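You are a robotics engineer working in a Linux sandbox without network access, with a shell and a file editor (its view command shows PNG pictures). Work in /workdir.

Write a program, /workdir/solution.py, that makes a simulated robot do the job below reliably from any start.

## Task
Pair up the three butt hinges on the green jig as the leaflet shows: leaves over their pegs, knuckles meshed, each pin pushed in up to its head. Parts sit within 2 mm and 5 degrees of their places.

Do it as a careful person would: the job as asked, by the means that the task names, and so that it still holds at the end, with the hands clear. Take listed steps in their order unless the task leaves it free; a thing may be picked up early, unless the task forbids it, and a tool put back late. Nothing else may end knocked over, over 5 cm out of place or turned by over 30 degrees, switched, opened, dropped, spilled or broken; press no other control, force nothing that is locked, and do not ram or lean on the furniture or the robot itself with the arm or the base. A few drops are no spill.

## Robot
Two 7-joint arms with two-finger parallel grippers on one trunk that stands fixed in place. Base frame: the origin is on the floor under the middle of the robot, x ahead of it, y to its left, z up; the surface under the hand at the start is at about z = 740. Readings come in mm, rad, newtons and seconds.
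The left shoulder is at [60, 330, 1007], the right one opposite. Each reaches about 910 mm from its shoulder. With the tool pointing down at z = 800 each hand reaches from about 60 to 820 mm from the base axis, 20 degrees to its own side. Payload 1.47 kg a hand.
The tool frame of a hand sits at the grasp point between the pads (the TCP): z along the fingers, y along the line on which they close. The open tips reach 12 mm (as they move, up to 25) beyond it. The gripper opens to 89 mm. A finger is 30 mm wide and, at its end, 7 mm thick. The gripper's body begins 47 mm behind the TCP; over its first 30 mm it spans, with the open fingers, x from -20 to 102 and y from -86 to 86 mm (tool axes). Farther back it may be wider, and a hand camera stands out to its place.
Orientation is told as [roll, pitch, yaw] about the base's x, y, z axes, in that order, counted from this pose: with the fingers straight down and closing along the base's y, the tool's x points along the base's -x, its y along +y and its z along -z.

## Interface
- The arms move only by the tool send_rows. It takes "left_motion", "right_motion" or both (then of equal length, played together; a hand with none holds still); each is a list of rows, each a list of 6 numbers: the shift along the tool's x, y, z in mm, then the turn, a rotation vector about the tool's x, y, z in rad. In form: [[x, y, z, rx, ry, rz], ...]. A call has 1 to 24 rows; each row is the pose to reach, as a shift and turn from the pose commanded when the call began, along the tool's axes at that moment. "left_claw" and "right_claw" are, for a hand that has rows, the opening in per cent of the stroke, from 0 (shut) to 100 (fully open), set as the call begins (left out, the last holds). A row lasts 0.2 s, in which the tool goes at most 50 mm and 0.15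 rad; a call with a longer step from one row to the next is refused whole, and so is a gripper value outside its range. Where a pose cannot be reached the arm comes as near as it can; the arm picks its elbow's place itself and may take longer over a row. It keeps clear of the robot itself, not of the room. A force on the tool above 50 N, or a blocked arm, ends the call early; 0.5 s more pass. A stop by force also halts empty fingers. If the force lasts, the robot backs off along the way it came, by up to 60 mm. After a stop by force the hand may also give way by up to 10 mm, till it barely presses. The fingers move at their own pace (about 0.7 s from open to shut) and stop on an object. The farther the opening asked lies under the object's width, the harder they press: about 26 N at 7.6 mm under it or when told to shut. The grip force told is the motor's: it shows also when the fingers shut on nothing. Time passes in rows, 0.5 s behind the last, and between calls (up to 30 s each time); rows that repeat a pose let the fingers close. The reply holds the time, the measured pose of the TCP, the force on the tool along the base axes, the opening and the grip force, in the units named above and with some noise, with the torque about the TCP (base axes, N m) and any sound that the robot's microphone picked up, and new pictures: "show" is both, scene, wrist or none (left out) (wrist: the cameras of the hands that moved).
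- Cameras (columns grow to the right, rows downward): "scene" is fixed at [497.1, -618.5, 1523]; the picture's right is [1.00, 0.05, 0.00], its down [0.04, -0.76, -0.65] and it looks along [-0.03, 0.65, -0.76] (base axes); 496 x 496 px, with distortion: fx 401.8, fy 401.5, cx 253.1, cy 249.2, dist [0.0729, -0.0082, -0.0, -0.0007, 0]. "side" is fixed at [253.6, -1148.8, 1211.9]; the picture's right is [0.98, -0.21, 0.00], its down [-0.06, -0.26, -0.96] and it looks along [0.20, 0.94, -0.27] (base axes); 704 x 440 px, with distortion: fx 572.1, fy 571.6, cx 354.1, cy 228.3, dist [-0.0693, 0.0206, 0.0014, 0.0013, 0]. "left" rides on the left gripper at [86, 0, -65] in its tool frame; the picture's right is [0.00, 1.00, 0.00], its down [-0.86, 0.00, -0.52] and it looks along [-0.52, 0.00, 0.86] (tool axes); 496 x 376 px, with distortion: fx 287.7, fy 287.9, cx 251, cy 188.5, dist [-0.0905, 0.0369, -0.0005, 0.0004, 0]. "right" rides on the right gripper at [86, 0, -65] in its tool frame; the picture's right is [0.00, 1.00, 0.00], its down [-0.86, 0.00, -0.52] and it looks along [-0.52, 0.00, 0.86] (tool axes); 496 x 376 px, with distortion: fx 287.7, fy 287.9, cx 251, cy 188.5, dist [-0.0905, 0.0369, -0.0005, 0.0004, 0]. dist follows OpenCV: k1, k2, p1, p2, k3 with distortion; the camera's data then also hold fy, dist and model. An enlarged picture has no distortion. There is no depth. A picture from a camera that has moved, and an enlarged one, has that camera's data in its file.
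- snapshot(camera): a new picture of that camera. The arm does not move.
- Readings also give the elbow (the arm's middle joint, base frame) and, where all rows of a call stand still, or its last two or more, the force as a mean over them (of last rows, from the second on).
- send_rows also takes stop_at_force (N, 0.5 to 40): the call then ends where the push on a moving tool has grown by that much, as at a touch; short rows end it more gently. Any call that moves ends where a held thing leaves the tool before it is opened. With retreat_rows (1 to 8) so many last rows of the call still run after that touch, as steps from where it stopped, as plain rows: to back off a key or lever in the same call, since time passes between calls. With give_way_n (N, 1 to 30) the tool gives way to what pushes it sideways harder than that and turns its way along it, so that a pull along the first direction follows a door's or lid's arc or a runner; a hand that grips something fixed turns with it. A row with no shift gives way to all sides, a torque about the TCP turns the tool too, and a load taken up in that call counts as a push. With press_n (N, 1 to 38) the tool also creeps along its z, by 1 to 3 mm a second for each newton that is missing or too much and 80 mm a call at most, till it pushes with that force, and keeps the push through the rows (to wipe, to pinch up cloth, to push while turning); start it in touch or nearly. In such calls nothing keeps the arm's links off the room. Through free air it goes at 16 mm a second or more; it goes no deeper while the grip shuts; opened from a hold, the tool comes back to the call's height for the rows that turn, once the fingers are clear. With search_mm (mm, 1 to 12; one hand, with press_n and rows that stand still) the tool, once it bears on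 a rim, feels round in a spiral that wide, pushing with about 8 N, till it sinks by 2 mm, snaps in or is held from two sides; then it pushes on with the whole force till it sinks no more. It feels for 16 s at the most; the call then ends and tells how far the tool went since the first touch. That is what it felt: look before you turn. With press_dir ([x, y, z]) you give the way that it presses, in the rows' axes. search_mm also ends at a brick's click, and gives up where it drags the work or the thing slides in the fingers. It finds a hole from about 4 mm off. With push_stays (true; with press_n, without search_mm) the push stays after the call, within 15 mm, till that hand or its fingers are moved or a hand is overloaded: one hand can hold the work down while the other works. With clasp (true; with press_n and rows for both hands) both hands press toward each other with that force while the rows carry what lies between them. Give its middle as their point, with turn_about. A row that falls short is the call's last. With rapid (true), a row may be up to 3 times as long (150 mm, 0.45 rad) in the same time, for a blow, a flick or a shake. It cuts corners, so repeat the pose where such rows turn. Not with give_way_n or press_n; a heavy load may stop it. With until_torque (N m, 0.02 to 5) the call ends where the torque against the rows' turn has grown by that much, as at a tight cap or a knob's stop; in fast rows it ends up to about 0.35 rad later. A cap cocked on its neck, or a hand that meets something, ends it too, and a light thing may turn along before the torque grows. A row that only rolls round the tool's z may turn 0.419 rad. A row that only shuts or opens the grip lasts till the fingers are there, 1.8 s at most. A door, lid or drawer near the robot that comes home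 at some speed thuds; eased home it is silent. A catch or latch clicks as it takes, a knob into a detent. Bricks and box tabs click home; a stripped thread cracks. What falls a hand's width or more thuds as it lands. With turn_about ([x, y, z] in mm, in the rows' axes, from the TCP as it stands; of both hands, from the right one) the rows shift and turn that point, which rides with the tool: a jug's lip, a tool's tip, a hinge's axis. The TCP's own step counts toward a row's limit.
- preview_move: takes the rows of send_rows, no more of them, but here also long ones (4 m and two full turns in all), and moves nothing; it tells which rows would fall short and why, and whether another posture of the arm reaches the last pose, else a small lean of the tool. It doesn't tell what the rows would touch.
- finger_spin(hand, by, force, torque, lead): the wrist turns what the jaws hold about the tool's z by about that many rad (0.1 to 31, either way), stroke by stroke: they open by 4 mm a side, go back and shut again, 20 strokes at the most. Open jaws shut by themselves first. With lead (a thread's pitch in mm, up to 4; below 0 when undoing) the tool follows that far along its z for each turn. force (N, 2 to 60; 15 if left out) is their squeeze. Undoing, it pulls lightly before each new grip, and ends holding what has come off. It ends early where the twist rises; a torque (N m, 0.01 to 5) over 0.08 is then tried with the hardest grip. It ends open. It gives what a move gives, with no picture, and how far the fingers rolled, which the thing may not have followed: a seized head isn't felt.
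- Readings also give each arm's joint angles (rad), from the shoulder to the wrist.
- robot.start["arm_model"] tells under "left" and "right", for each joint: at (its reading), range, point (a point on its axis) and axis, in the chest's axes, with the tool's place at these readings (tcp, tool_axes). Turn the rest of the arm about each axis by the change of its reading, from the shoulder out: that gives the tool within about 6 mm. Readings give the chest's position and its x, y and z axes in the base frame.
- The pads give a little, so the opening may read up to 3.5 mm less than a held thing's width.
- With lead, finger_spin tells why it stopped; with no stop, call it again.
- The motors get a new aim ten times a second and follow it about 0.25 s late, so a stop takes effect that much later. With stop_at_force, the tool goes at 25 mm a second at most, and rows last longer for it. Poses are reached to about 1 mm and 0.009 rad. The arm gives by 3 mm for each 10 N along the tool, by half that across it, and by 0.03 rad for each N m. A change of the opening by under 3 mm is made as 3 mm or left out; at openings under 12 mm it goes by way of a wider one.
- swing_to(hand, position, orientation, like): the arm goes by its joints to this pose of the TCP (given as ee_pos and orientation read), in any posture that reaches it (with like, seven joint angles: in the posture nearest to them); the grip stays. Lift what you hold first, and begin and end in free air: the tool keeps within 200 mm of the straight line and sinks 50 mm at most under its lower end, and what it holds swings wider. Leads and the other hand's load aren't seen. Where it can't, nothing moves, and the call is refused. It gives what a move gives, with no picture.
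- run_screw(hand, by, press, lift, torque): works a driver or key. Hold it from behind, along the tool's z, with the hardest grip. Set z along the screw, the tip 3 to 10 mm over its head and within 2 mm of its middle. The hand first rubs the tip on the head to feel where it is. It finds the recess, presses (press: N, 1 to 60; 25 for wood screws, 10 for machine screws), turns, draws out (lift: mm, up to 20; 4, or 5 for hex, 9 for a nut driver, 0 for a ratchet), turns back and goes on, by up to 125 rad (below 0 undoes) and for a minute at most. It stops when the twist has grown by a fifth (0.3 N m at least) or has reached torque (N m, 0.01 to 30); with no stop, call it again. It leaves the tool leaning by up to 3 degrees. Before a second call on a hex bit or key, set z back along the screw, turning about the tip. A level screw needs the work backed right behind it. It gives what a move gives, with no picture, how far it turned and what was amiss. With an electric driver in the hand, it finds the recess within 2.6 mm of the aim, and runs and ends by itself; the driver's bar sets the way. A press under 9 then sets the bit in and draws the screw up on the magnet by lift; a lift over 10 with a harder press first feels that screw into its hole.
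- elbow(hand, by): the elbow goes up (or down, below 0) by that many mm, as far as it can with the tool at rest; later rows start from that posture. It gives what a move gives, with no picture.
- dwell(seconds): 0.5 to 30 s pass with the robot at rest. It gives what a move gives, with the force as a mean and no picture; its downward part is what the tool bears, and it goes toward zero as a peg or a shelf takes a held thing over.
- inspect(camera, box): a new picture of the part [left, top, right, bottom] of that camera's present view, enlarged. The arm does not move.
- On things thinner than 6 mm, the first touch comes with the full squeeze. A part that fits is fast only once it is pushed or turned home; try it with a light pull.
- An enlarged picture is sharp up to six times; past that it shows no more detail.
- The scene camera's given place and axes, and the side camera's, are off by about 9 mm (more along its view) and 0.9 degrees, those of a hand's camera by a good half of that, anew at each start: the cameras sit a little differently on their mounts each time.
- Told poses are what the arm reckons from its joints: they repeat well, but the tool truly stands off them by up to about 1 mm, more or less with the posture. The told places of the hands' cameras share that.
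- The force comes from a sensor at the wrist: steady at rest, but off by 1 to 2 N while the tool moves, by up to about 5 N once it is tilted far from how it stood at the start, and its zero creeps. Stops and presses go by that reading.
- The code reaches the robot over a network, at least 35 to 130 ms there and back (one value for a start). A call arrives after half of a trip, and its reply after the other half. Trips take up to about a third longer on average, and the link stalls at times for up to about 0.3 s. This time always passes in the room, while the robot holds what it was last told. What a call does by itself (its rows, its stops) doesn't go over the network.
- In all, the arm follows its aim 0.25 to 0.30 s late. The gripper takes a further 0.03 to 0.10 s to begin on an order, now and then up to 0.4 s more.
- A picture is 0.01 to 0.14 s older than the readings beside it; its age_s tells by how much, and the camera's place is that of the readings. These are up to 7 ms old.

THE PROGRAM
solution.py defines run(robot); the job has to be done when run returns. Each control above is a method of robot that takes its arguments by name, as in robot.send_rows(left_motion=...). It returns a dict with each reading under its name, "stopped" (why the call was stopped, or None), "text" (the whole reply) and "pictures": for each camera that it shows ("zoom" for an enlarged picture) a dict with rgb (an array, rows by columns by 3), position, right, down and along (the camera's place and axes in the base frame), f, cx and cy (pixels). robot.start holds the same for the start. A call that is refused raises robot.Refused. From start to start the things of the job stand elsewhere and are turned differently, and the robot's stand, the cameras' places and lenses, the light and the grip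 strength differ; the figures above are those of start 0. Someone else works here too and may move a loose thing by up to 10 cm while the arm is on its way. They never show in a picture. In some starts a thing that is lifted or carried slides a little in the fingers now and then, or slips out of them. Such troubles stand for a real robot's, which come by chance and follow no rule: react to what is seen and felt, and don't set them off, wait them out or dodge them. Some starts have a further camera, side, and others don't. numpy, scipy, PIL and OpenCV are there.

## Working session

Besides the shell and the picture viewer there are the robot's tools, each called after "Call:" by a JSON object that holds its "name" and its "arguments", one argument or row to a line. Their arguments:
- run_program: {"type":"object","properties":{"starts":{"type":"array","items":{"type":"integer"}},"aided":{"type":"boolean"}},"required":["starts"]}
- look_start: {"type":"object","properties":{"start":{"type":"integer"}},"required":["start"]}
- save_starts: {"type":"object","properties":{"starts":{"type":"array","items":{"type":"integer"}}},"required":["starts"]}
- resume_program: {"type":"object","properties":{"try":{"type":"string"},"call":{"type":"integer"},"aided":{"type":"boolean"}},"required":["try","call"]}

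Start 0 reads:
time_s: 0.0
left_ee_pos: [382.2, 84.7, 1084.8]
left_orientation: [0.0, 0.002, 0.0]
left_force: [0.0, 0.0, 0.0]
left_ft_torque: [0.0, 0.0, 0.0]
left_finger_gap: 88.9
left_grip_force: 0.1
left_joint angles: [0.737, -0.248, -0.075, 1.962, -0.017, 1.428, -2.475]
left_elbow: [47.1, 347.1, 1303.9]
right_ee_pos: [419.6, -195.0, 1068.6]
right_orientation: [-0.003, -0.002, 0.0]
right_force: [0.0, 0.0, 0.0]
right_ft_torque: [0.0, 0.0, 0.0]
right_finger_gap: 88.9
right_grip_force: 0.0
right_joint angles: [1.419, -0.525, -0.817, 2.058, -0.38, 1.47, -2.428]
right_elbow: [80.0, -451.0, 1278.2]
chest position: [-0.1, -0.2, 1007.0]
chest axes: [[1.0, -0.0002, 0.0], [0.0002, 1.0, 0.0], [0.0, 0.0, 1.0]]
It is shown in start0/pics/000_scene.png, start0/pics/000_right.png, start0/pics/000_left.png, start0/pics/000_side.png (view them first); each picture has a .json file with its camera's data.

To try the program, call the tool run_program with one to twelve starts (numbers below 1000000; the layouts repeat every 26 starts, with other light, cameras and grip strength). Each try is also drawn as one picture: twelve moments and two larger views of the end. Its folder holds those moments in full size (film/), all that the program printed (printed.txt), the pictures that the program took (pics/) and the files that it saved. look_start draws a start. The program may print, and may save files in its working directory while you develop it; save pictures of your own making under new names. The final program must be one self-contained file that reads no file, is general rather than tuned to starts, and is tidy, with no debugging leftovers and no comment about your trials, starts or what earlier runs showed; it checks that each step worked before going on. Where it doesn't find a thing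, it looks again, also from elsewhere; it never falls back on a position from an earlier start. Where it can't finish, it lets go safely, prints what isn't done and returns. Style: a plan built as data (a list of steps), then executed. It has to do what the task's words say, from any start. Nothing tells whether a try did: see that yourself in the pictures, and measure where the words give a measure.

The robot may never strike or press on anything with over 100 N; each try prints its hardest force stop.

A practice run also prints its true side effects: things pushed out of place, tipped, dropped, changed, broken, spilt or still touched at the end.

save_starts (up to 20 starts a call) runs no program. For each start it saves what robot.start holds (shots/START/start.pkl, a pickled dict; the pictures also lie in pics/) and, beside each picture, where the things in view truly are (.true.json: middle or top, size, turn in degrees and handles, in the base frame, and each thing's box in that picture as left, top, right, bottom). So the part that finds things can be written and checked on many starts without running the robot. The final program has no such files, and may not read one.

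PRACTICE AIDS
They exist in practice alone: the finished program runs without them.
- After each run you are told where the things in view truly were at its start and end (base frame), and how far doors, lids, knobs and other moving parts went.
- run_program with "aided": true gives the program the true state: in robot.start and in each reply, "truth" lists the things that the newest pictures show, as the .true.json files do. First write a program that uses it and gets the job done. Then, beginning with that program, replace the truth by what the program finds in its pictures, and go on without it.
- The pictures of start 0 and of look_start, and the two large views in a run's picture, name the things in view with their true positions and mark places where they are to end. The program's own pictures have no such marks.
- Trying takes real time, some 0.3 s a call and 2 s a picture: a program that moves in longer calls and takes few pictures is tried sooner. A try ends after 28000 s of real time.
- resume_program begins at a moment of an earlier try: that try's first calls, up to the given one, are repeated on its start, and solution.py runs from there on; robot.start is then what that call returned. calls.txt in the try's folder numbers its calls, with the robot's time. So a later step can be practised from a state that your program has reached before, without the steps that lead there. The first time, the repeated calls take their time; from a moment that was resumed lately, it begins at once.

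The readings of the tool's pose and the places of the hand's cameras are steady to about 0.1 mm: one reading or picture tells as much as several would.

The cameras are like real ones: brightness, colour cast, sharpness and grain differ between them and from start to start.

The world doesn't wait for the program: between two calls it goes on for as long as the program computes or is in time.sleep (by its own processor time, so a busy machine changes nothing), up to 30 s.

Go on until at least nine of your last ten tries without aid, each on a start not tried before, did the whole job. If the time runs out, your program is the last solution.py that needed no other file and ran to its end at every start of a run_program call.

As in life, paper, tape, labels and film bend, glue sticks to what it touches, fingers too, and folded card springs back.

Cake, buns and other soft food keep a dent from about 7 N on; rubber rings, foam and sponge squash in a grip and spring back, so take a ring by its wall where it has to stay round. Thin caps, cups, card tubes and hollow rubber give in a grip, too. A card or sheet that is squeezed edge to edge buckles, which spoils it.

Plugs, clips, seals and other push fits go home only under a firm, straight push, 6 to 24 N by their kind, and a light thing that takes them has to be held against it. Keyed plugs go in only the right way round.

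```bash
cd /workdir; ls -laR . | head -50; for f in start0/pics/*.json; do echo $f; cat $f; echo; done; nproc; free -g; python3 -V
```

```text
.:
total 16
drwxr-xr-x  4 agent agent 4096 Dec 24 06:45 .
drwxr-xr-x 22 root  root  4096 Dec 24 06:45 ..
drwxr-xr-x  2 agent agent 4096 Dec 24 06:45 pics
drwxr-xr-x  3 agent agent 4096 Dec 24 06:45 start0

./pics:
total 8
drwxr-xr-x 2 agent agent 4096 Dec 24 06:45 .
drwxr-xr-x 4 agent agent 4096 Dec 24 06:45 ..

./start0:
total 12
drwxr-xr-x 3 agent agent 4096 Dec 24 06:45 .
drwxr-xr-x 4 agent agent 4096 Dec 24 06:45 ..
drwxr-xr-x 2 agent agent 4096 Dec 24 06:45 pics

./start0/pics:
total 1292
drwxr-xr-x 2 agent agent   4096 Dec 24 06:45 .
drwxr-xr-x 3 agent agent   4096 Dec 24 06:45 ..
-rw-r--r-- 1 agent agent    271 Jan  1  1970 000_left.json
-rw-r--r-- 1 agent agent 243537 Jan  1  1970 000_left.png
-rw-r--r-- 1 agent agent    275 Jan  1  1970 000_right.json
-rw-r--r-- 1 agent agent 297435 Jan  1  1970 000_right.png
-rw-r--r-- 1 agent agent    271 Jan  1  1970 000_scene.json
-rw-r--r-- 1 agent agent 356230 Jan  1  1970 000_scene.png
-rw-r--r-- 1 agent agent    276 Jan  1  1970 000_side.json
-rw-r--r-- 1 agent agent 393564 Jan  1  1970 000_side.png
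start0/pics/000_left.json
{"position": [295.5, 84.9, 1148.9], "right": [0.0009, 1.0, 0.0001], "down": [0.8556, -0.0008, 0.5176], "along": [0.5176, -0.0004, -0.8556], "f": 287.7, "cx": 251.0, "cy": 188.5, "fy": 287.9, "dist": [-0.0905, 0.0369, -0.0005, 0.0004, 0], "model": "radial", "age_s": 0.05}
start0/pics/000_right.json
{"position": [332.8, -195.1, 1133.8], "right": [-0.0005, 1.0, -0.0028], "down": [0.8542, 0.0018, 0.5199], "along": [0.5199, -0.0021, -0.8542], "f": 287.7, "cx": 251.0, "cy": 188.5, "fy": 287.9, "dist": [-0.0905, 0.0369, -0.0005, 0.0004, 0], "model": "radial", "age_s": 0.022}
start0/pics/000_scene.json
{"position": [497.1, -618.5, 1523.0], "right": [0.9986, 0.0521, 0.0], "down": [0.0395, -0.7573, -0.6519], "along": [-0.034, 0.651, -0.7583], "f": 401.8, "cx": 253.1, "cy": 249.2, "fy": 401.5, "dist": [0.0729, -0.0082, -0.0, -0.0007, 0], "model": "radial", "age_s": 0.058}
start0/pics/000_side.json
{"position": [253.6, -1148.8, 1211.9], "right": [0.9782, -0.2078, 0.0], "down": [-0.0553, -0.2604, -0.9639], "along": [0.2003, 0.9429, -0.2662], "f": 572.1, "cx": 354.1, "cy": 228.3, "fy": 571.6, "dist": [-0.0693, 0.0206, 0.0014, 0.0013, 0], "model": "radial", "age_s": 0.099}
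2
               total        used        free      shared  buff/cache   available
Mem:               3           0           3           0           0           3
Swap:              0           0           0
Python 3.13.15
```

View /workdir/start0/pics/000_scene.png

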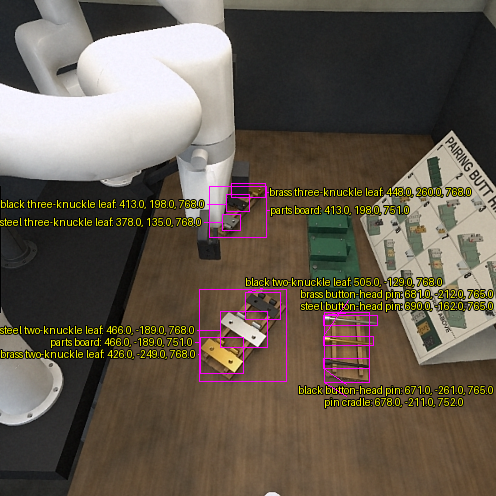

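View /workdir/start0/pics/000_right.png

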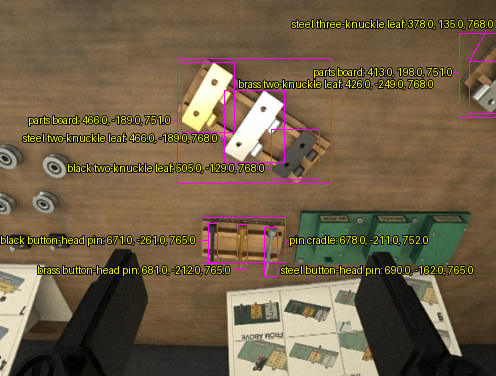

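View /workdir/start0/pics/000_left.png

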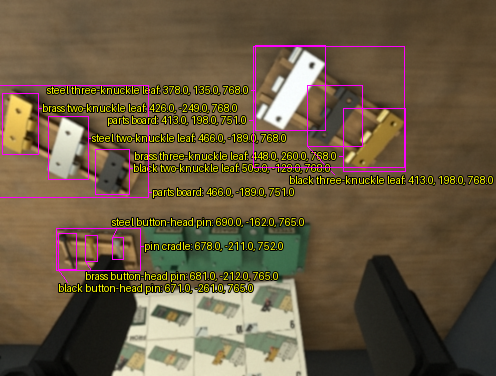

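View /workdir/start0/pics/000_side.png

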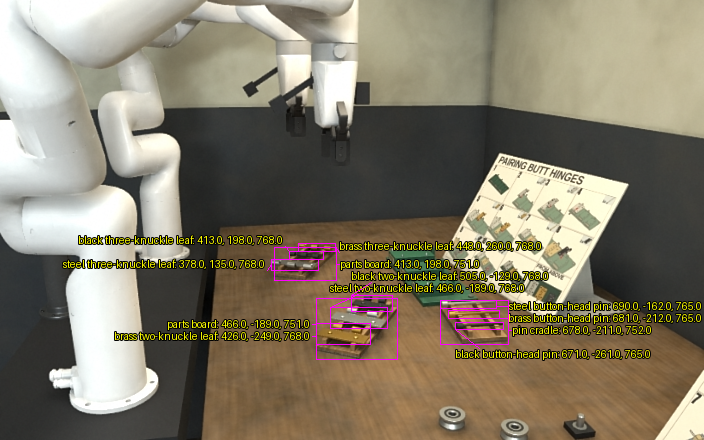

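Call:
{"name": "save_starts", "arguments": {
  "starts": [0,1,2,3,4,5,6,7,8,9,10,11,12]
}}

```text
shots/0: start.pkl, pics/000_scene.true.json, pics/000_right.true.json, pics/000_left.true.json, pics/000_side.true.json
shots/1: start.pkl, pics/000_scene.true.json, pics/000_right.true.json, pics/000_left.true.json, pics/000_side.true.json
shots/2: start.pkl, pics/000_scene.true.json, pics/000_right.true.json, pics/000_left.true.json, pics/000_side.true.json
shots/3: start.pkl, pics/000_scene.true.json, pics/000_right.true.json, pics/000_left.true.json, pics/000_side.true.json
shots/4: start.pkl, pics/000_scene.true.json, pics/000_right.true.json, pics/000_left.true.json, pics/000_side.true.json
shots/5: start.pkl, pics/000_scene.true.json, pics/000_right.true.json, pics/000_left.true.json, pics/000_side.true.json
shots/6: start.pkl, pics/000_scene.true.json, pics/000_right.true.json, pics/000_left.true.json, pics/000_side.true.json
shots/7: start.pkl, pics/000_scene.true.json, pics/000_right.true.json, pics/000_left.true.json, pics/000_side.true.json
shots/8: start.pkl, pics/000_scene.true.json, pics/000_right.true.json, pics/000_left.true.json, pics/000_side.true.json
shots/9: start.pkl, pics/000_scene.true.json, pics/000_right.true.json, pics/000_left.true.json, pics/000_side.true.json
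shots/10: start.pkl, pics/000_scene.true.json, pics/000_right.true.json, pics/000_left.true.json, pics/000_side.true.json
shots/11: start.pkl, pics/000_scene.true.json, pics/000_right.true.json, pics/000_left.true.json, pics/000_side.true.json
shots/12: start.pkl, pics/000_scene.true.json, pics/000_right.true.json, pics/000_left.true.json, pics/000_side.true.json
```

```bash
cd /workdir; ls -R shots/0; cat shots/0/pics/000_scene.true.json; echo; python3 -c "
import pickle
d=pickle.load(open('shots/0/start.pkl','rb'))
for k,v in d.items():
    if k=='pictures':
        for c,p in v.items(): print(c,{a:(b if a!='rgb' else b.shape) for a,b in p.items()})
    else: print(k,':',v)
"; pip list 2>/dev/null
```

```text
shots/0:
pics
start.pkl

shots/0/pics:
000_left.json
000_left.png
000_left.true.json
000_right.json
000_right.png
000_right.true.json
000_scene.json
000_scene.png
000_scene.true.json
000_side.json
000_side.png
000_side.true.json
{"time_s": 0.0, "things": [{"name": "steel three-knuckle leaf", "centre": [378.0, 135.0, 768.0], "size": [44.0, 100.0, 12.0], "yaw": 61.0, "tilt": 0, "foot_top_z": [762.0, 774.0], "box": [222, 214, 240, 230]}, {"name": "steel two-knuckle leaf", "centre": [466.0, -189.0, 768.0], "size": [44.0, 100.0, 12.0], "yaw": -123.0, "tilt": 0, "foot_top_z": [762.0, 774.0], "box": [220, 311, 267, 347]}, {"name": "steel button-head pin", "centre": [690.0, -162.0, 765.0], "size": [13.0, 112.0, 13.0], "yaw": -94.0, "tilt": 11, "foot_top_z": [757.0, 773.0], "box": [323, 315, 377, 325]}, {"name": "brass three-knuckle leaf", "centre": [448.0, 260.0, 768.0], "size": [41.0, 88.0, 12.0], "yaw": 61.0, "tilt": 0, "foot_top_z": [762.0, 774.0], "box": [231, 183, 265, 197]}, {"name": "brass two-knuckle leaf", "centre": [426.0, -249.0, 768.0], "size": [41.0, 88.0,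 12.0], "yaw": -123.0, "tilt": 0, "foot_top_z": [762.0, 774.0], "box": [200, 337, 243, 373]}, {"name": "brass button-head pin", "centre": [681.0, -212.0, 765.0], "size": [13.0, 100.0, 13.0], "yaw": -94.0, "tilt": 11, "foot_top_z": [757.0, 773.0], "box": [323, 336, 373, 345]}, {"name": "black three-knuckle leaf", "centre": [413.0, 198.0, 768.0], "size": [38.0, 76.0, 12.0], "yaw": 61.0, "tilt": 0, "foot_top_z": [762.0, 774.0], "box": [226, 194, 249, 211]}, {"name": "black two-knuckle leaf", "centre": [505.0, -129.0, 768.0], "size": [38.0, 76.0, 12.0], "yaw": -123.0, "tilt": 0, "foot_top_z": [762.0, 774.0], "box": [245, 292, 280, 319]}, {"name": "black button-head pin", "centre": [671.0, -261.0, 765.0], "size": [13.0, 88.0, 13.0], "yaw": -94.0, "tilt": 11, "foot_top_z": [757.0, 773.0], "box": [323, 358, 369, 368]}, {"name": "parts board", "centre": [466.0, -189.0, 751.0], "size": [208.0, 80.0, 22.0], "yaw": -123.0, "tilt": 0, "foot_top_z": [740.0, 762.0], "box": [199, 289, 286, 381]}, {"name": "parts board", "centre": [413.0, 198.0, 751.0], "size": [208.0, 80.0, 22.0], "yaw": -119.0, "tilt": 0, "foot_top_z": [740.0, 762.0], "box": [209, 186, 266, 237]}, {"name": "pin cradle", "centre": [678.0, -211.0, 752.0], "size": [144.0, 84.0, 25.0], "yaw": -94.0, "tilt": 0, "foot_top_z": [740.0, 765.0], "box": [324, 312, 369, 382]}]}
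stopped : None
text : time_s: 0.0
left_ee_pos: [382.2, 84.7, 1084.8]
left_orientation: [0.0, 0.002, 0.0]
left_force: [0.0, 0.0, 0.0]
left_ft_torque: [0.0, 0.0, 0.0]
left_finger_gap: 88.9
left_grip_force: 0.1
left_joint angles: [0.737, -0.248, -0.075, 1.962, -0.017, 1.428, -2.475]
left_elbow: [47.1, 347.1, 1303.9]
right_ee_pos: [419.6, -195.0, 1068.6]
right_orientation: [-0.003, -0.002, 0.0]
right_force: [0.0, 0.0, 0.0]
right_ft_torque: [0.0, 0.0, 0.0]
right_finger_gap: 88.9
right_grip_force: 0.0
right_joint angles: [1.419, -0.525, -0.817, 2.058, -0.38, 1.47, -2.428]
right_elbow: [80.0, -451.0, 1278.2]
chest position: [-0.1, -0.2, 1007.0]
chest axes: [[1.0, -0.0002, 0.0], [0.0002, 1.0, 0.0], [0.0, 0.0, 1.0]]
time_s : 0.0
left_ee_pos : [382.2, 84.7, 1084.8]
left_orientation : [0.0, 0.002, 0.0]
left_force : [0.0, 0.0, 0.0]
left_ft_torque : [0.0, 0.0, 0.0]
left_finger_gap : 88.9
left_grip_force : 0.1
left_joint angles : [0.737, -0.248, -0.075, 1.962, -0.017, 1.428, -2.475]
left_elbow : [47.1, 347.1, 1303.9]
right_ee_pos : [419.6, -195.0, 1068.6]
right_orientation : [-0.003, -0.002, 0.0]
right_force : [0.0, 0.0, 0.0]
right_ft_torque : [0.0, 0.0, 0.0]
right_finger_gap : 88.9
right_grip_force : 0.0
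right_joint angles : [1.419, -0.525, -0.817, 2.058, -0.38, 1.47, -2.428]
right_elbow : [80.0, -451.0, 1278.2]
chest position : [-0.1, -0.2, 1007.0]
chest axes : [[1.0, -0.0002, 0.0], [0.0002, 1.0, 0.0], [0.0, 0.0, 1.0]]
scene {'position': array([ 497.1, -618.5, 1523. ]), 'right': array([0.9986, 0.0521, 0.    ]), 'down': array([ 0.0395, -0.7573, -0.6519]), 'along': array([-0.034 ,  0.651 , -0.7583]), 'f': 401.8, 'cx': 253.1, 'cy': 249.2, 'fy': 401.5, 'dist': array([ 0.0729, -0.0082, -0.    , -0.0007,  0.    ]), 'model': 'radial', 'age_s': 0.058, 'rgb': (496, 496, 3)}
right {'position': array([ 332.8, -195.1, 1133.8]), 'right': array([-5.0e-04,  1.0e+00, -2.8e-03]), 'down': array([0.8542, 0.0018, 0.5199]), 'along': array([ 0.5199, -0.0021, -0.8542]), 'f': 287.7, 'cx': 251.0, 'cy': 188.5, 'fy': 287.9, 'dist': array([-0.0905,  0.0369, -0.0005,  0.0004,  0.    ]), 'model': 'radial', 'age_s': 0.022, 'rgb': (376, 496, 3)}
left {'position': array([ 295.5,   84.9, 1148.9]), 'right': array([9.e-04, 1.e+00, 1.e-04]), 'down': array([ 8.556e-01, -8.000e-04,  5.176e-01]), 'along': array([ 5.176e-01, -4.000e-04, -8.556e-01]), 'f': 287.7, 'cx': 251.0, 'cy': 188.5, 'fy': 287.9, 'dist': array([-0.0905,  0.0369, -0.0005,  0.0004,  0.    ]), 'model': 'radial', 'age_s': 0.05, 'rgb': (376, 496, 3)}
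side {'position': array([  253.6, -1148.8,  1211.9]), 'right': array([ 0.9782, -0.2078,  0.    ]), 'down': array([-0.0553, -0.2604, -0.9639]), 'along': array([ 0.2003,  0.9429, -0.2662]), 'f': 572.1, 'cx': 354.1, 'cy': 228.3, 'fy': 571.6, 'dist': array([-0.0693,  0.0206,  0.0014,  0.0013,  0.    ]), 'model': 'radial', 'age_s': 0.099, 'rgb': (440, 704, 3)}
arm_model : {'left': {'at': [0.7367, -0.24801, -0.0747, 1.9614, -0.01745, 1.42838, -2.4747], 'range': [[-3.05433, 3.05433], [-2.02458, 2.05949], [-3.05433, 3.05433], [-0.05236, 3.15905], [-3.05433, 3.05433], [-1.65806, 3.10669], [-3.05433, 3.05433]], 'point': [[60.0, 330.0, 0.0], [60.0, 330.0, 0.0], [6.7, 378.3, 284.0], [47.0, 347.1, 296.9], [322.9, 131.7, 324.7], [322.9, 131.7, 324.7], [382.5, 84.7, 227.6]], 'axis': [[0.0, 0.0, -1.0], [0.6718, 0.7407, 0.0], [0.1818, -0.1649, -0.9694], [0.6164, 0.7872, -0.0183], [-0.7777, 0.6123, 0.1428], [0.6185, 0.7858, -0.0011], [0.0014, 0.0003, 1.0]], 'slides': [False, False, False, False, False, False, False], 'tcp': [382.3, 84.6, 77.8], 'tool_axes': [[-1.0, 0.0, 0.0014], [0.0, 1.0, -0.0003], [-0.0014, -0.0003, -1.0]]}, 'right': {'at': [1.4193, -0.52604, -0.81699, 2.05774, -0.38048, 1.47044, -2.42758], 'range': [[-3.05433, 3.05433], [-2.02458, 2.05949], [-3.05433, 3.05433], [-0.05236, 3.15905], [-3.05433, 3.05433], [-1.65806, 3.10669], [-3.05433, 3.05433]], 'point': [[60.0, -330.0, 0.0], [60.0, -330.0, 0.0], [37.8, -475.4, 253.4], [80.3, -450.5, 271.4], [361.9, -243.9, 308.5], [361.9, -243.9, 308.5], [419.4, -194.4, 211.5]], 'axis': [[0.0, 0.0, 1.0], [-0.9885, 0.151, 0.0], [-0.0758, -0.4964, 0.8648], [-0.5814, 0.7266, 0.3661], [0.7514, 0.6521, -0.101], [-0.6557, 0.755, -0.0036], [0.0017, -0.0033, -1.0]], 'slides': [False, False, False, False, False, False, False], 'tcp': [419.7, -194.9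, 61.7], 'tool_axes': [[-1.0, -0.0011, -0.0017], [-0.0011, 1.0, -0.0033], [0.0017, -0.0033, -1.0]]}}
```

```bash
cd /workdir; python3 -c "
import json,glob,pickle
for s in range(13):
    T={}
    for f in glob.glob(f'shots/{s}/pics/*.true.json'):
        for t in json.load(open(f))['things']:
            T[(t['name'],tuple(t['centre']))]=t
    d=pickle.load(open(f'shots/{s}/start.pkl','rb'))
    print('START',s,d['left_ee_pos'],d['right_ee_pos'],d['chest position'],list(d['pictures']))
    for k in sorted(T): t=T[k]; print('   ',t['name'],t['centre'],t['size'],t['yaw'],t['tilt'],{a:b for a,b in t.items() if a not in('name','centre','size','yaw','tilt','box','foot_top_z')})
" | head -120; python3 -c "import cv2,scipy,numpy;print(cv2.__version__,scipy.__version__,numpy.__version__)"; python3 -c "import matplotlib"
```

```text
START 0 [382.2, 84.7, 1084.8] [419.6, -195.0, 1068.6] [-0.1, -0.2, 1007.0] ['scene', 'right', 'left', 'side']
    black button-head pin [671.0, -261.0, 765.0] [13.0, 88.0, 13.0] -94.0 11 {}
    black three-knuckle leaf [413.0, 198.0, 768.0] [38.0, 76.0, 12.0] 61.0 0 {}
    black two-knuckle leaf [505.0, -129.0, 768.0] [38.0, 76.0, 12.0] -123.0 0 {}
    brass button-head pin [681.0, -212.0, 765.0] [13.0, 100.0, 13.0] -94.0 11 {}
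    brass three-knuckle leaf [448.0, 260.0, 768.0] [41.0, 88.0, 12.0] 61.0 0 {}
    brass two-knuckle leaf [426.0, -249.0, 768.0] [41.0, 88.0, 12.0] -123.0 0 {}
    parts board [413.0, 198.0, 751.0] [208.0, 80.0, 22.0] -119.0 0 {}
    parts board [466.0, -189.0, 751.0] [208.0, 80.0, 22.0] -123.0 0 {}
    pin cradle [678.0, -211.0, 752.0] [144.0, 84.0, 25.0] -94.0 0 {}
    steel button-head pin [690.0, -162.0, 765.0] [13.0, 112.0, 13.0] -94.0 11 {}
    steel three-knuckle leaf [378.0, 135.0, 768.0] [44.0, 100.0, 12.0] 61.0 0 {}
    steel two-knuckle leaf [466.0, -189.0, 768.0] [44.0, 100.0, 12.0] -123.0 0 {}
START 1 [448.2, 115.7, 999.3] [575.4, -328.8, 1019.5] [-0.0, 0.1, 1007.0] ['scene', 'right', 'left', 'side']
    black button-head pin [733.0, -351.0, 765.0] [13.0, 88.0, 13.0] -90.0 11 {}
    black slide block [739.0, -605.0, 754.0] [29.0, 29.0, 28.0] -90.0 0 {}
    black three-knuckle leaf [554.0, 223.0, 768.0] [38.0, 76.0, 12.0] 82.0 0 {}
    black two-knuckle leaf [617.0, -195.0, 768.0] [38.0, 76.0, 12.0] -123.0 0 {}
    brass button-head pin [739.0, -301.0, 765.0] [13.0, 100.0, 13.0] -90.0 11 {}
    brass three-knuckle leaf [564.0, 294.0, 768.0] [41.0, 88.0, 12.0] 82.0 0 {}
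    brass two-knuckle leaf [539.0, -317.0, 768.0] [41.0, 88.0, 12.0] -123.0 0 {}
    grooved roller [564.0, -625.0, 748.0] [36.0, 36.0, 16.0] -90.0 0 {}
    grooved roller [579.0, -550.0, 748.0] [36.0, 36.0, 16.0] -90.0 0 {}
    grooved roller [649.0, -595.0, 748.0] [36.0, 36.0, 16.0] -90.0 0 {}
    parts board [554.0, 223.0, 751.0] [208.0, 80.0, 22.0] -98.0 0 {}
    parts board [578.0, -256.0, 751.0] [208.0, 80.0, 22.0] -123.0 0 {}
    pin cradle [737.0, -300.0, 752.0] [144.0, 84.0, 25.0] -90.0 0 {}
    steel button-head pin [745.0, -251.0, 765.0] [13.0, 112.0, 13.0] -90.0 11 {}
    steel three-knuckle leaf [543.0, 152.0, 768.0] [44.0, 100.0, 12.0] 82.0 0 {}
    steel two-knuckle leaf [578.0, -256.0, 768.0] [44.0, 100.0, 12.0] -123.0 0 {}
START 2 [461.8, 36.5, 1000.1] [374.8, -271.3, 1085.5] [-0.1, -0.0, 1007.1] ['scene', 'right', 'left', 'side']
    black button-head pin [696.0, -372.0, 765.0] [13.0, 88.0, 13.0] -81.0 11 {}
    black three-knuckle leaf [510.0, 141.0, 768.0] [38.0, 76.0, 12.0] 111.0 0 {}
    black two-knuckle leaf [531.0, -255.0, 768.0] [38.0, 76.0, 12.0] -124.0 0 {}
    brass button-head pin [694.0, -321.0, 765.0] [13.0, 100.0, 13.0] -81.0 11 {}
    brass three-knuckle leaf [485.0, 208.0, 768.0] [41.0, 88.0, 12.0] 111.0 0 {}
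    brass two-knuckle leaf [450.0, -374.0, 768.0] [41.0, 88.0, 12.0] -124.0 0 {}
    parts board [490.0, -315.0, 751.0] [208.0, 80.0, 22.0] -124.0 0 {}
    parts board [510.0, 141.0, 751.0] [208.0, 80.0, 22.0] -69.0 0 {}
    steel button-head pin [692.0, -271.0, 765.0] [13.0, 112.0, 13.0] -81.0 11 {}
    steel three-knuckle leaf [535.0, 74.0, 768.0] [44.0, 100.0, 12.0] 111.0 0 {}
    steel two-knuckle leaf [490.0, -315.0, 768.0] [44.0, 100.0, 12.0] -124.0 0 {}
START 3 [424.9, 183.2, 1010.9] [452.0, -666.0, 1011.6] [0.1, 0.0, 1006.9] ['scene', 'right', 'left', 'side']
    black button-head pin [700.0, -258.0, 765.0] [13.0, 88.0, 13.0] -84.0 11 {}
    black three-knuckle leaf [515.0, 380.0, 768.0] [38.0, 76.0, 12.0] 53.0 0 {}
    black two-knuckle leaf [443.0, -92.0, 768.0] [38.0, 76.0, 12.0] -107.0 0 {}
    brass button-head pin [701.0, -208.0, 765.0] [13.0, 100.0, 13.0] -84.0 11 {}
    brass three-knuckle leaf [559.0, 437.0, 768.0] [41.0, 88.0, 12.0] 53.0 0 {}
    brass two-knuckle leaf [402.0, -230.0, 768.0] [41.0, 88.0, 12.0] -107.0 0 {}
    brass wire guide [509.0, -780.0, 756.0] [19.0, 23.0, 32.0] -90.0 0 {}
    brass wire guide [509.0, -685.0, 756.0] [19.0, 23.0, 32.0] -90.0 0 {}
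    grooved roller [514.0, -525.0, 748.0] [36.0, 36.0, 16.0] -90.0 0 {}
    grooved roller [519.0, -600.0, 748.0] [36.0, 36.0, 16.0] -90.0 0 {}
    grooved roller [599.0, -495.0, 748.0] [36.0, 36.0, 16.0] -90.0 0 {}
    grooved roller [604.0, -575.0, 748.0] [36.0, 36.0, 16.0] -90.0 0 {}
    parts board [515.0, 380.0, 751.0] [208.0, 80.0, 22.0] -127.0 0 {}
    steel button-head pin [701.0, -157.0, 765.0] [13.0, 112.0, 13.0] -84.0 11 {}
    steel three-knuckle leaf [472.0, 322.0, 768.0] [44.0, 100.0, 12.0] 53.0 0 {}
    steel two-knuckle leaf [422.0, -161.0, 768.0] [44.0, 100.0, 12.0] -107.0 0 {}
START 4 [449.7, 107.7, 1025.5] [417.2, -307.0, 1011.8] [0.1, -0.1, 1007.1] ['scene', 'right', 'left', 'side']
    black button-head pin [705.0, -379.0, 765.0] [13.0, 88.0, 13.0] -64.0 11 {}
    black three-knuckle leaf [505.0, 102.0, 768.0] [38.0, 76.0, 12.0] 100.0 0 {}
    black two-knuckle leaf [460.0, -170.0, 768.0] [38.0, 76.0, 12.0] -96.0 0 {}
    brass button-head pin [688.0, -332.0, 765.0] [13.0, 100.0, 13.0] -64.0 11 {}
    brass three-knuckle leaf [493.0, 173.0, 768.0] [41.0, 88.0, 12.0] 100.0 0 {}
    brass two-knuckle leaf [446.0, -313.0, 768.0] [41.0, 88.0, 12.0] -96.0 0 {}
    grooved roller [579.0, -600.0, 748.0] [36.0, 36.0, 16.0] -90.0 0 {}
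    parts board [453.0, -242.0, 751.0] [208.0, 80.0, 22.0] -96.0 0 {}
    parts board [505.0, 102.0, 751.0] [208.0, 80.0, 22.0] -80.0 0 {}
    pin cradle [686.0, -332.0, 752.0] [144.0, 84.0, 25.0] -64.0 0 {}
    steel button-head pin [672.0, -284.0, 765.0] [13.0, 112.0, 13.0] -64.0 11 {}
    steel three-knuckle leaf [518.0, 31.0, 768.0] [44.0, 100.0, 12.0] 100.0 0 {}
    steel two-knuckle leaf [453.0, -242.0, 768.0] [44.0, 100.0, 12.0] -96.0 0 {}
START 5 [433.1, 163.0, 1039.6] [350.7, -604.8, 1027.0] [-0.0, -0.2, 1007.2] ['scene', 'right', 'left', 'side']
    black button-head pin [743.0, -276.0, 765.0] [13.0, 88.0, 13.0] -90.0 11 {}
    black three-knuckle leaf [724.0, 389.0, 768.0] [38.0, 76.0, 12.0] 70.0 0 {}
    black two-knuckle leaf [571.0, -197.0, 768.0] [38.0, 76.0, 12.0] -66.0 0 {}
    brass button-head pin [749.0, -226.0, 765.0] [13.0, 100.0, 13.0] -90.0 11 {}
    brass three-knuckle leaf [749.0, 457.0, 768.0] [41.0, 88.0, 12.0] 70.0 0 {}
    brass two-knuckle leaf [630.0, -328.0, 768.0] [41.0, 88.0, 12.0] -66.0 0 {}
    brass wire guide [609.0, -830.0, 756.0] [19.0, 23.0, 32.0] -90.0 0 {}
    brass wire guide [609.0, -735.0, 756.0] [19.0, 23.0, 32.0] -90.0 0 {}
    grooved roller [614.0, -575.0, 748.0] [36.0, 36.0, 16.0] -90.0 0 {}
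    grooved roller [619.0, -650.0, 748.0] [36.0, 36.0, 16.0] -90.0 0 {}
    grooved roller [629.0, -500.0, 748.0] [36.0, 36.0, 16.0] -90.0 0 {}
    grooved roller [699.0, -545.0, 748.0] [36.0, 36.0, 16.0] -90.0 0 {}
    steel button-head pin [754.0, -176.0, 765.0] [13.0, 112.0, 13.0] -90.0 11 {}
    steel three-knuckle leaf [700.0, 321.0, 768.0] [44.0, 100.0, 12.0] 70.0 0 {}
    steel two-knuckle leaf [600.0, -262.0, 768.0] [44.0, 100.0, 12.0] -66.0 0 {}
START 6 [425.4, 182.7, 1031.5] [360.1, -153.5, 1100.3] [0.1, -0.2, 1007.1] ['scene', 'right', 'left', 'side']
    black button-head pin [682.0, -342.0, 765.0] [13.0, 88.0, 13.0] -80.0 11 {}
    black three-knuckle leaf [695.0, 324.0, 768.0] [38.0, 76.0, 12.0] 93.0 0 {}
    black two-knuckle leaf [495.0, -162.0, 768.0] [38.0, 76.0, 12.0] -81.0 0 {}
    brass button-head pin [678.0, -292.0, 765.0] [13.0, 100.0, 13.0] -80.0 11 {}
    brass three-knuckle leaf [691.0, 396.0, 768.0] [41.0, 88.0, 12.0] 93.0 0 {}
    brass two-knuckle leaf [516.0, -304.0, 768.0] [41.0, 88.0, 12.0] -81.0 0 {}
    parts board [505.0, -233.0, 751.0] [208.0, 80.0, 22.0] -81.0 0 {}
    parts board [695.0, 324.0, 751.0] [208.0, 80.0, 22.0] -87.0 0 {}
    steel button-head pin [675.0, -241.0, 765.0] [13.0, 112.0, 13.0] -80.0 11 {}
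    steel three-knuckle leaf [699.0, 252.0, 768.0] [44.0, 100.0, 12.0] 93.0 0 {}
    steel two-knuckle leaf [505.0, -233.0, 768.0] [44.0, 100.0, 12.0] -81.0 0 {}
START 7 [431.9, 165.9, 1054.7] [432.2, -165.1, 1055.2] [0.0, 0.0, 1006.9] ['scene', 'right', 'left', 'side']
    black button-head pin [742.0, -245.0, 765.0] [13.0, 88.0, 13.0] -80.0 11 {}
    black three-knuckle leaf [540.0, 288.0, 768.0] [38.0, 76.0, 12.0] 124.0 0 {}
    black two-knuckle leaf [592.0, -80.0, 768.0] [38.0, 76.0, 12.0] -95.0 0 {}
    brass button-head pin [739.0, -195.0, 765.0] [13.0, 100.0, 13.0] -80.0 11 {}
    brass three-knuckle leaf [499.0, 347.0, 768.0] [41.0, 88.0, 12.0] 124.0 0 {}
    brass two-knuckle leaf [580.0, -224.0, 768.0] [41.0, 88.0, 12.0] -95.0 0 {}
    grooved roller [579.0, -450.0, 748.0] [36.0, 36.0, 16.0] -90.0 0 {}
    parts board [540.0, 288.0, 751.0] [208.0, 80.0, 22.0] -56.0 0 {}
    parts board [586.0, -152.0, 751.0] [208.0, 80.0, 22.0] -95.0 0 {}
    pin cradle [737.0, -195.0, 752.0] [144.0, 84.0, 25.0] -80.0 0 {}
    steel button-head pin [737.0, -145.0, 765.0] [13.0, 112.0, 13.0] -80.0 11 {}
    steel three-knuckle leaf [580.0, 228.0, 768.0] [44.0, 100.0, 12.0] 124.0 0 {}
    steel two-knuckle leaf [586.0, -152.0, 768.0] [44.0, 100.0, 12.0] -95.0 0 {}
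START 8 [447.2, 118.8, 1053.3] [306.7, -645.2, 1008.3] [0.0, 0.2, 1007.1] ['scene', 'right', 'left', 'side']
    black button-head pin [735.0, -367.0, 765.0] [13.0, 88.0, 13.0] -83.0 11 {}
    black three-knuckle leaf [696.0, 267.0, 768.0] [38.0, 76.0, 12.0] 90.0 0 {}
    black two-knuckle leaf [558.0, -282.0, 768.0] [38.0, 76.0, 12.0] -75.0 0 {}
    brass button-head pin [734.0, -317.0, 765.0] [13.0, 100.0, 13.0] -83.0 11 {}
4.12.0 1.16.1 2.3.5Traceback (most recent call last):
  File "<string>", line 1, in <module>
    import matplotlib
ModuleNotFoundError: No module named 'matplotlib'
```

```bash
cd /workdir; mkdir -p v; python3 -c "
import pickle,numpy as np,cv2
ims=[]
for s in range(12):
    d=pickle.load(open(f'shots/{s}/start.pkl','rb'))
    ims.append(d['pictures']['scene']['rgb'])
m=np.vstack([np.hstack(ims[i*4:i*4+4]) for i in range(3)])
cv2.imwrite('v/scenes.png',m[...,::-1])
"
```

```text
(no output)
```

View /workdir/v/scenes.png

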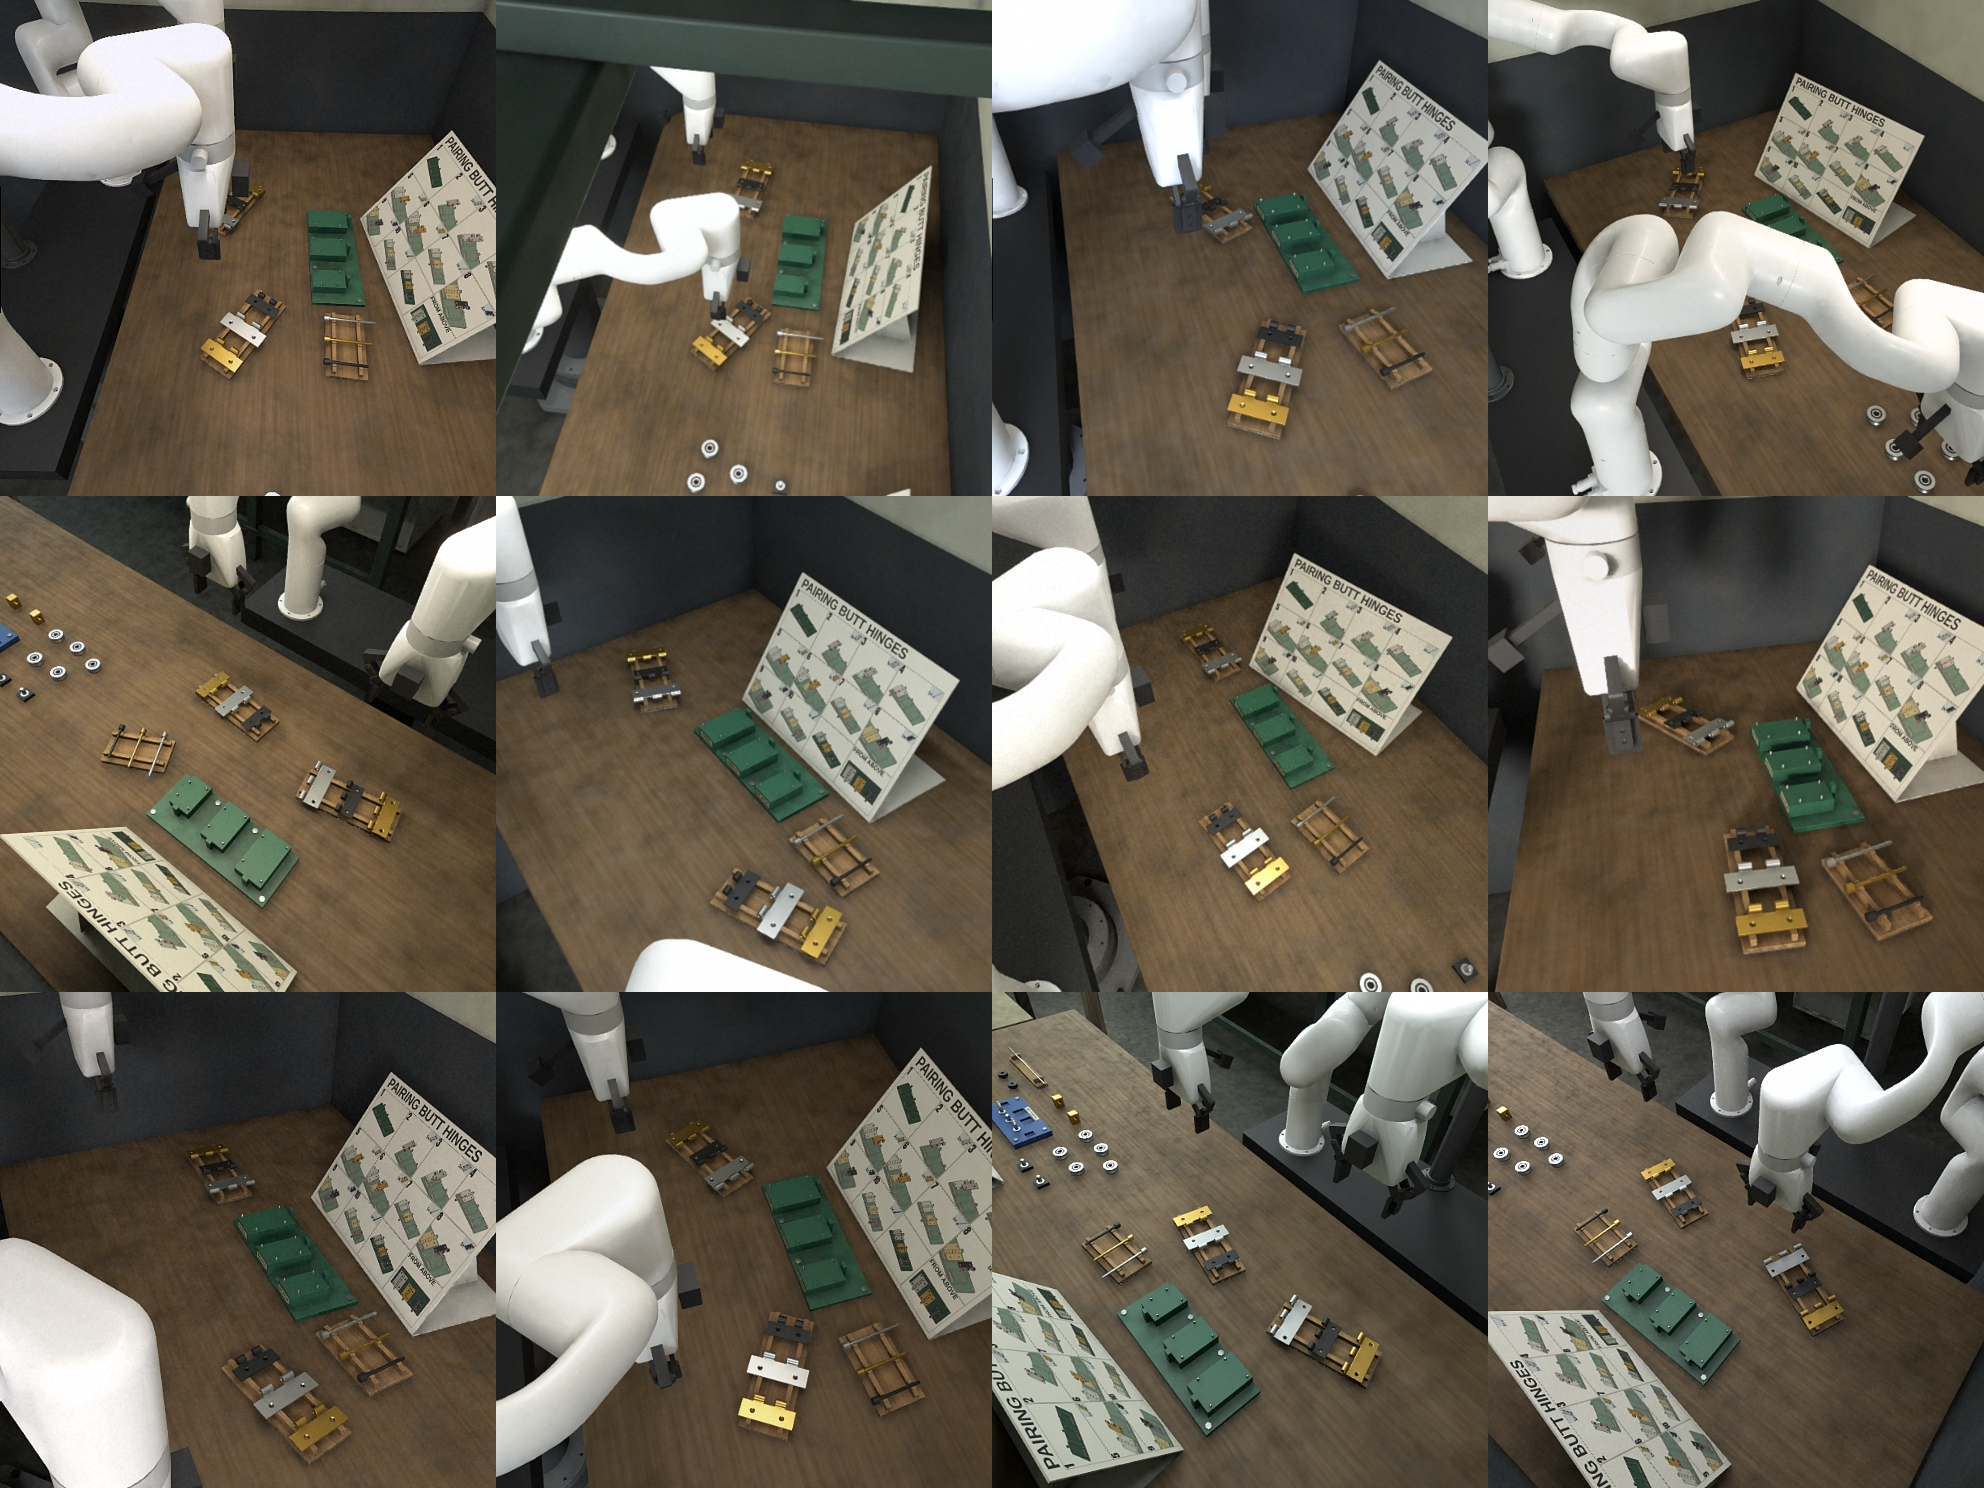

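```bash
cd /workdir; cat > solution.py <<'E'
import numpy as np, cv2, pickle
def run(robot):
    for i,box in enumerate([[260,60,450,250],[290,70,375,155],[345,90,440,185],[262,120,352,210],[320,155,410,250]]):
        r=robot.inspect(camera='scene',box=box)
        p=r['pictures']['zoom']; print({k:(v if k!='rgb' else v.shape) for k,v in p.items()})
    print(r['text'])
    print(r.keys())
E
```

```text
(no output)
```

Call:
{"name": "run_program", "arguments": {
  "starts": [3],
  "aided": true
}}

```text
start 3: the program ran to its end; ended at 1 s after 5 calls; force stops 0; side effects: none; picture: runs/002_start3/film.png
truly, at the start (base frame, mm): steel three-knuckle leaf middle [472.0, 322.0, 768.0], turned 53.0 degrees; steel two-knuckle leaf middle [422.0, -161.0, 768.0], turned -107.0 degrees; steel button-head pin middle [701.0, -157.0, 765.0], turned -84.0 degrees; brass three-knuckle leaf middle [559.0, 437.0, 768.0], turned 53.0 degrees; brass two-knuckle leaf middle [402.0, -230.0, 768.0], turned -107.0 degrees; brass button-head pin middle [701.0, -208.0, 765.0], turned -84.0 degrees; black three-knuckle leaf middle [515.0, 380.0, 768.0], turned 53.0 degrees; black two-knuckle leaf middle [443.0, -92.0, 768.0], turned -107.0 degrees; black button-head pin middle [700.0, -258.0, 765.0], turned -84.0 degrees; brass wire guide middle [509.0, -685.0, 756.0], turned -90.0 degrees; grooved roller middle [519.0, -600.0, 748.0], turned -90.0 degrees; brass wire guide middle [509.0, -780.0, 756.0], turned -90.0 degrees; grooved roller middle [514.0, -525.0, 748.0], turned -90.0 degrees; grooved roller middle [604.0, -575.0, 748.0], turned -90.0 degrees; parts board middle [515.0, 380.0, 751.0], turned -127.0 degrees; grooved roller middle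 [599.0, -495.0, 748.0], turned -90.0 degrees
truly, at the end (base frame, mm): steel three-knuckle leaf middle [472.0, 322.0, 768.0], turned 53.0 degrees; steel two-knuckle leaf middle [422.0, -161.0, 768.0], turned -107.0 degrees; steel button-head pin middle [701.0, -157.0, 765.0], turned -84.0 degrees; brass three-knuckle leaf middle [559.0, 437.0, 768.0], turned 53.0 degrees; brass two-knuckle leaf middle [402.0, -230.0, 768.0], turned -107.0 degrees; brass button-head pin middle [701.0, -208.0, 765.0], turned -84.0 degrees; black three-knuckle leaf middle [515.0, 380.0, 768.0], turned 53.0 degrees; black two-knuckle leaf middle [443.0, -92.0, 768.0], turned -107.0 degrees; black button-head pin middle [700.0, -258.0, 765.0], turned -84.0 degrees; brass wire guide middle [509.0, -685.0, 756.0], turned -90.0 degrees; grooved roller middle [519.0, -600.0, 748.0], turned -90.0 degrees; brass wire guide middle [509.0, -780.0, 756.0], turned -90.0 degrees; grooved roller middle [514.0, -525.0, 748.0], turned -90.0 degrees; grooved roller middle [604.0, -575.0, 748.0], turned -90.0 degrees; parts board middle [515.0, 380.0, 751.0], turned -127.0 degrees; grooved roller middle [599.0, -495.0, 748.0], turned -90.0 degrees
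{'position': array([ -45.2, -976.5, 1866.8]), 'right': array([ 0.8822, -0.4709,  0.    ]), 'down': array([-0.3133, -0.5869, -0.7466]), 'along': array([ 0.3516,  0.6586, -0.6653]), 'f': 1738.9, 'cx': -18.1, 'cy': 493.8, 'age_s': 0.092, 'rgb': (496, 496, 3)}
{'position': array([ -45.2, -976.5, 1866.8]), 'right': array([ 0.8822, -0.4709,  0.    ]), 'down': array([-0.3133, -0.5869, -0.7466]), 'along': array([ 0.3516,  0.6586, -0.6653]), 'f': 3878.8, 'cx': -215.2, 'cy': 1044.6, 'age_s': 0.125, 'rgb': (496, 496, 3)}
{'position': array([ -45.2, -976.5, 1866.8]), 'right': array([ 0.8822, -0.4709,  0.    ]), 'down': array([-0.3133, -0.5869, -0.7466]), 'along': array([ 0.3516,  0.6586, -0.6653]), 'f': 3473.4, 'cx': -478.6, 'cy': 830.5, 'age_s': 0.092, 'rgb': (496, 496, 3)}
{'position': array([ -45.2, -976.5, 1866.8]), 'right': array([ 0.8822, -0.4709,  0.    ]), 'down': array([-0.3133, -0.5869, -0.7466]), 'along': array([ 0.3516,  0.6586, -0.6653]), 'f': 3660.0, 'cx': -49.4, 'cy': 711.9, 'age_s': 0.068, 'rgb': (496, 496, 3)}
{'position': array([ -45.2, -976.5, 1866.8]), 'right': array([ 0.8822, -0.4709,  0.    ]), 'down': array([-0.3133, -0.5869, -0.7466]), 'along': array([ 0.3516,  0.6586, -0.6653]), 'f': 3464.6, 'cx': -335.1, 'cy': 491.7, 'age_s': 0.091, 'rgb': (496, 496, 3)}
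5.23 times; it has an f, cx and cy of its own
dict_keys(['stopped', 'text', '5.23 times; it has an f, cx and cy of its own', 'truth', 'pictures'])
```

Call:
{"name": "look_start", "arguments": {
  "start": 4
}}

```text
time_s: 0.0
left_ee_pos: [449.7, 107.7, 1025.5]
left_orientation: [-0.002, 0.0, 0.002]
left_force: [0.0, 0.0, 0.0]
left_ft_torque: [0.0, 0.0, 0.0]
left_finger_gap: 88.8
left_grip_force: 0.0
left_joint angles: [0.572, -0.101, -0.054, 1.984, -0.003, 1.258, -2.62]
left_elbow: [81.0, 319.8, 1304.0]
right_ee_pos: [417.2, -307.0, 1011.8]
right_orientation: [0.0, 0.0, -0.002]
right_force: [0.0, 0.0, 0.0]
right_ft_torque: [0.0, 0.0, 0.0]
right_finger_gap: 88.8
right_grip_force: 0.1
right_joint angles: [1.161, -0.688, -0.855, 2.278, -0.51, 1.386, -2.604]
right_elbow: [33.1, -492.2, 1255.2]
chest position: [0.1, -0.1, 1007.1]
chest axes: [[1.0, -0.0002, 0.0], [0.0002, 1.0, 0.0], [0.0, 0.0, 1.0]]
pictures: runs/003_start4/pics/000_scene.png, runs/003_start4/pics/000_right.png, runs/003_start4/pics/000_left.png, runs/003_start4/pics/000_side.png
```

```bash
cd /workdir; ls -R runs/002_start3; python3 -c "
import cv2,glob,numpy as np
fs=sorted(glob.glob('runs/002_start3/pics/*zoom*.png'));print(fs)
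ims=[cv2.imread(f) for f in fs]
ims.append(np.zeros_like(ims[0]))
cv2.imwrite('v/a.png',np.vstack([np.hstack(ims[:3]),np.hstack(ims[3:6])]))
"
```

```text
runs/002_start3:
calls.txt
film
film.png
pics
printed.txt
solution.py

runs/002_start3/film:
00_0s.png
01_0s.png
02_0s.png
03_0s.png
04_0s.png
05_0s.png
06_1s.png
07_1s.png
08_1s.png
09_1s.png
10_1s.png
11_1s.png

runs/002_start3/pics:
000_left.json
000_left.png
000_right.json
000_right.png
000_scene.json
000_scene.png
000_side.json
000_side.png
001_zoom.json
001_zoom.png
002_zoom.json
002_zoom.png
003_zoom.json
003_zoom.png
004_zoom.json
004_zoom.png
005_zoom.json
005_zoom.png
['runs/002_start3/pics/001_zoom.png', 'runs/002_start3/pics/002_zoom.png', 'runs/002_start3/pics/003_zoom.png', 'runs/002_start3/pics/004_zoom.png', 'runs/002_start3/pics/005_zoom.png']
```

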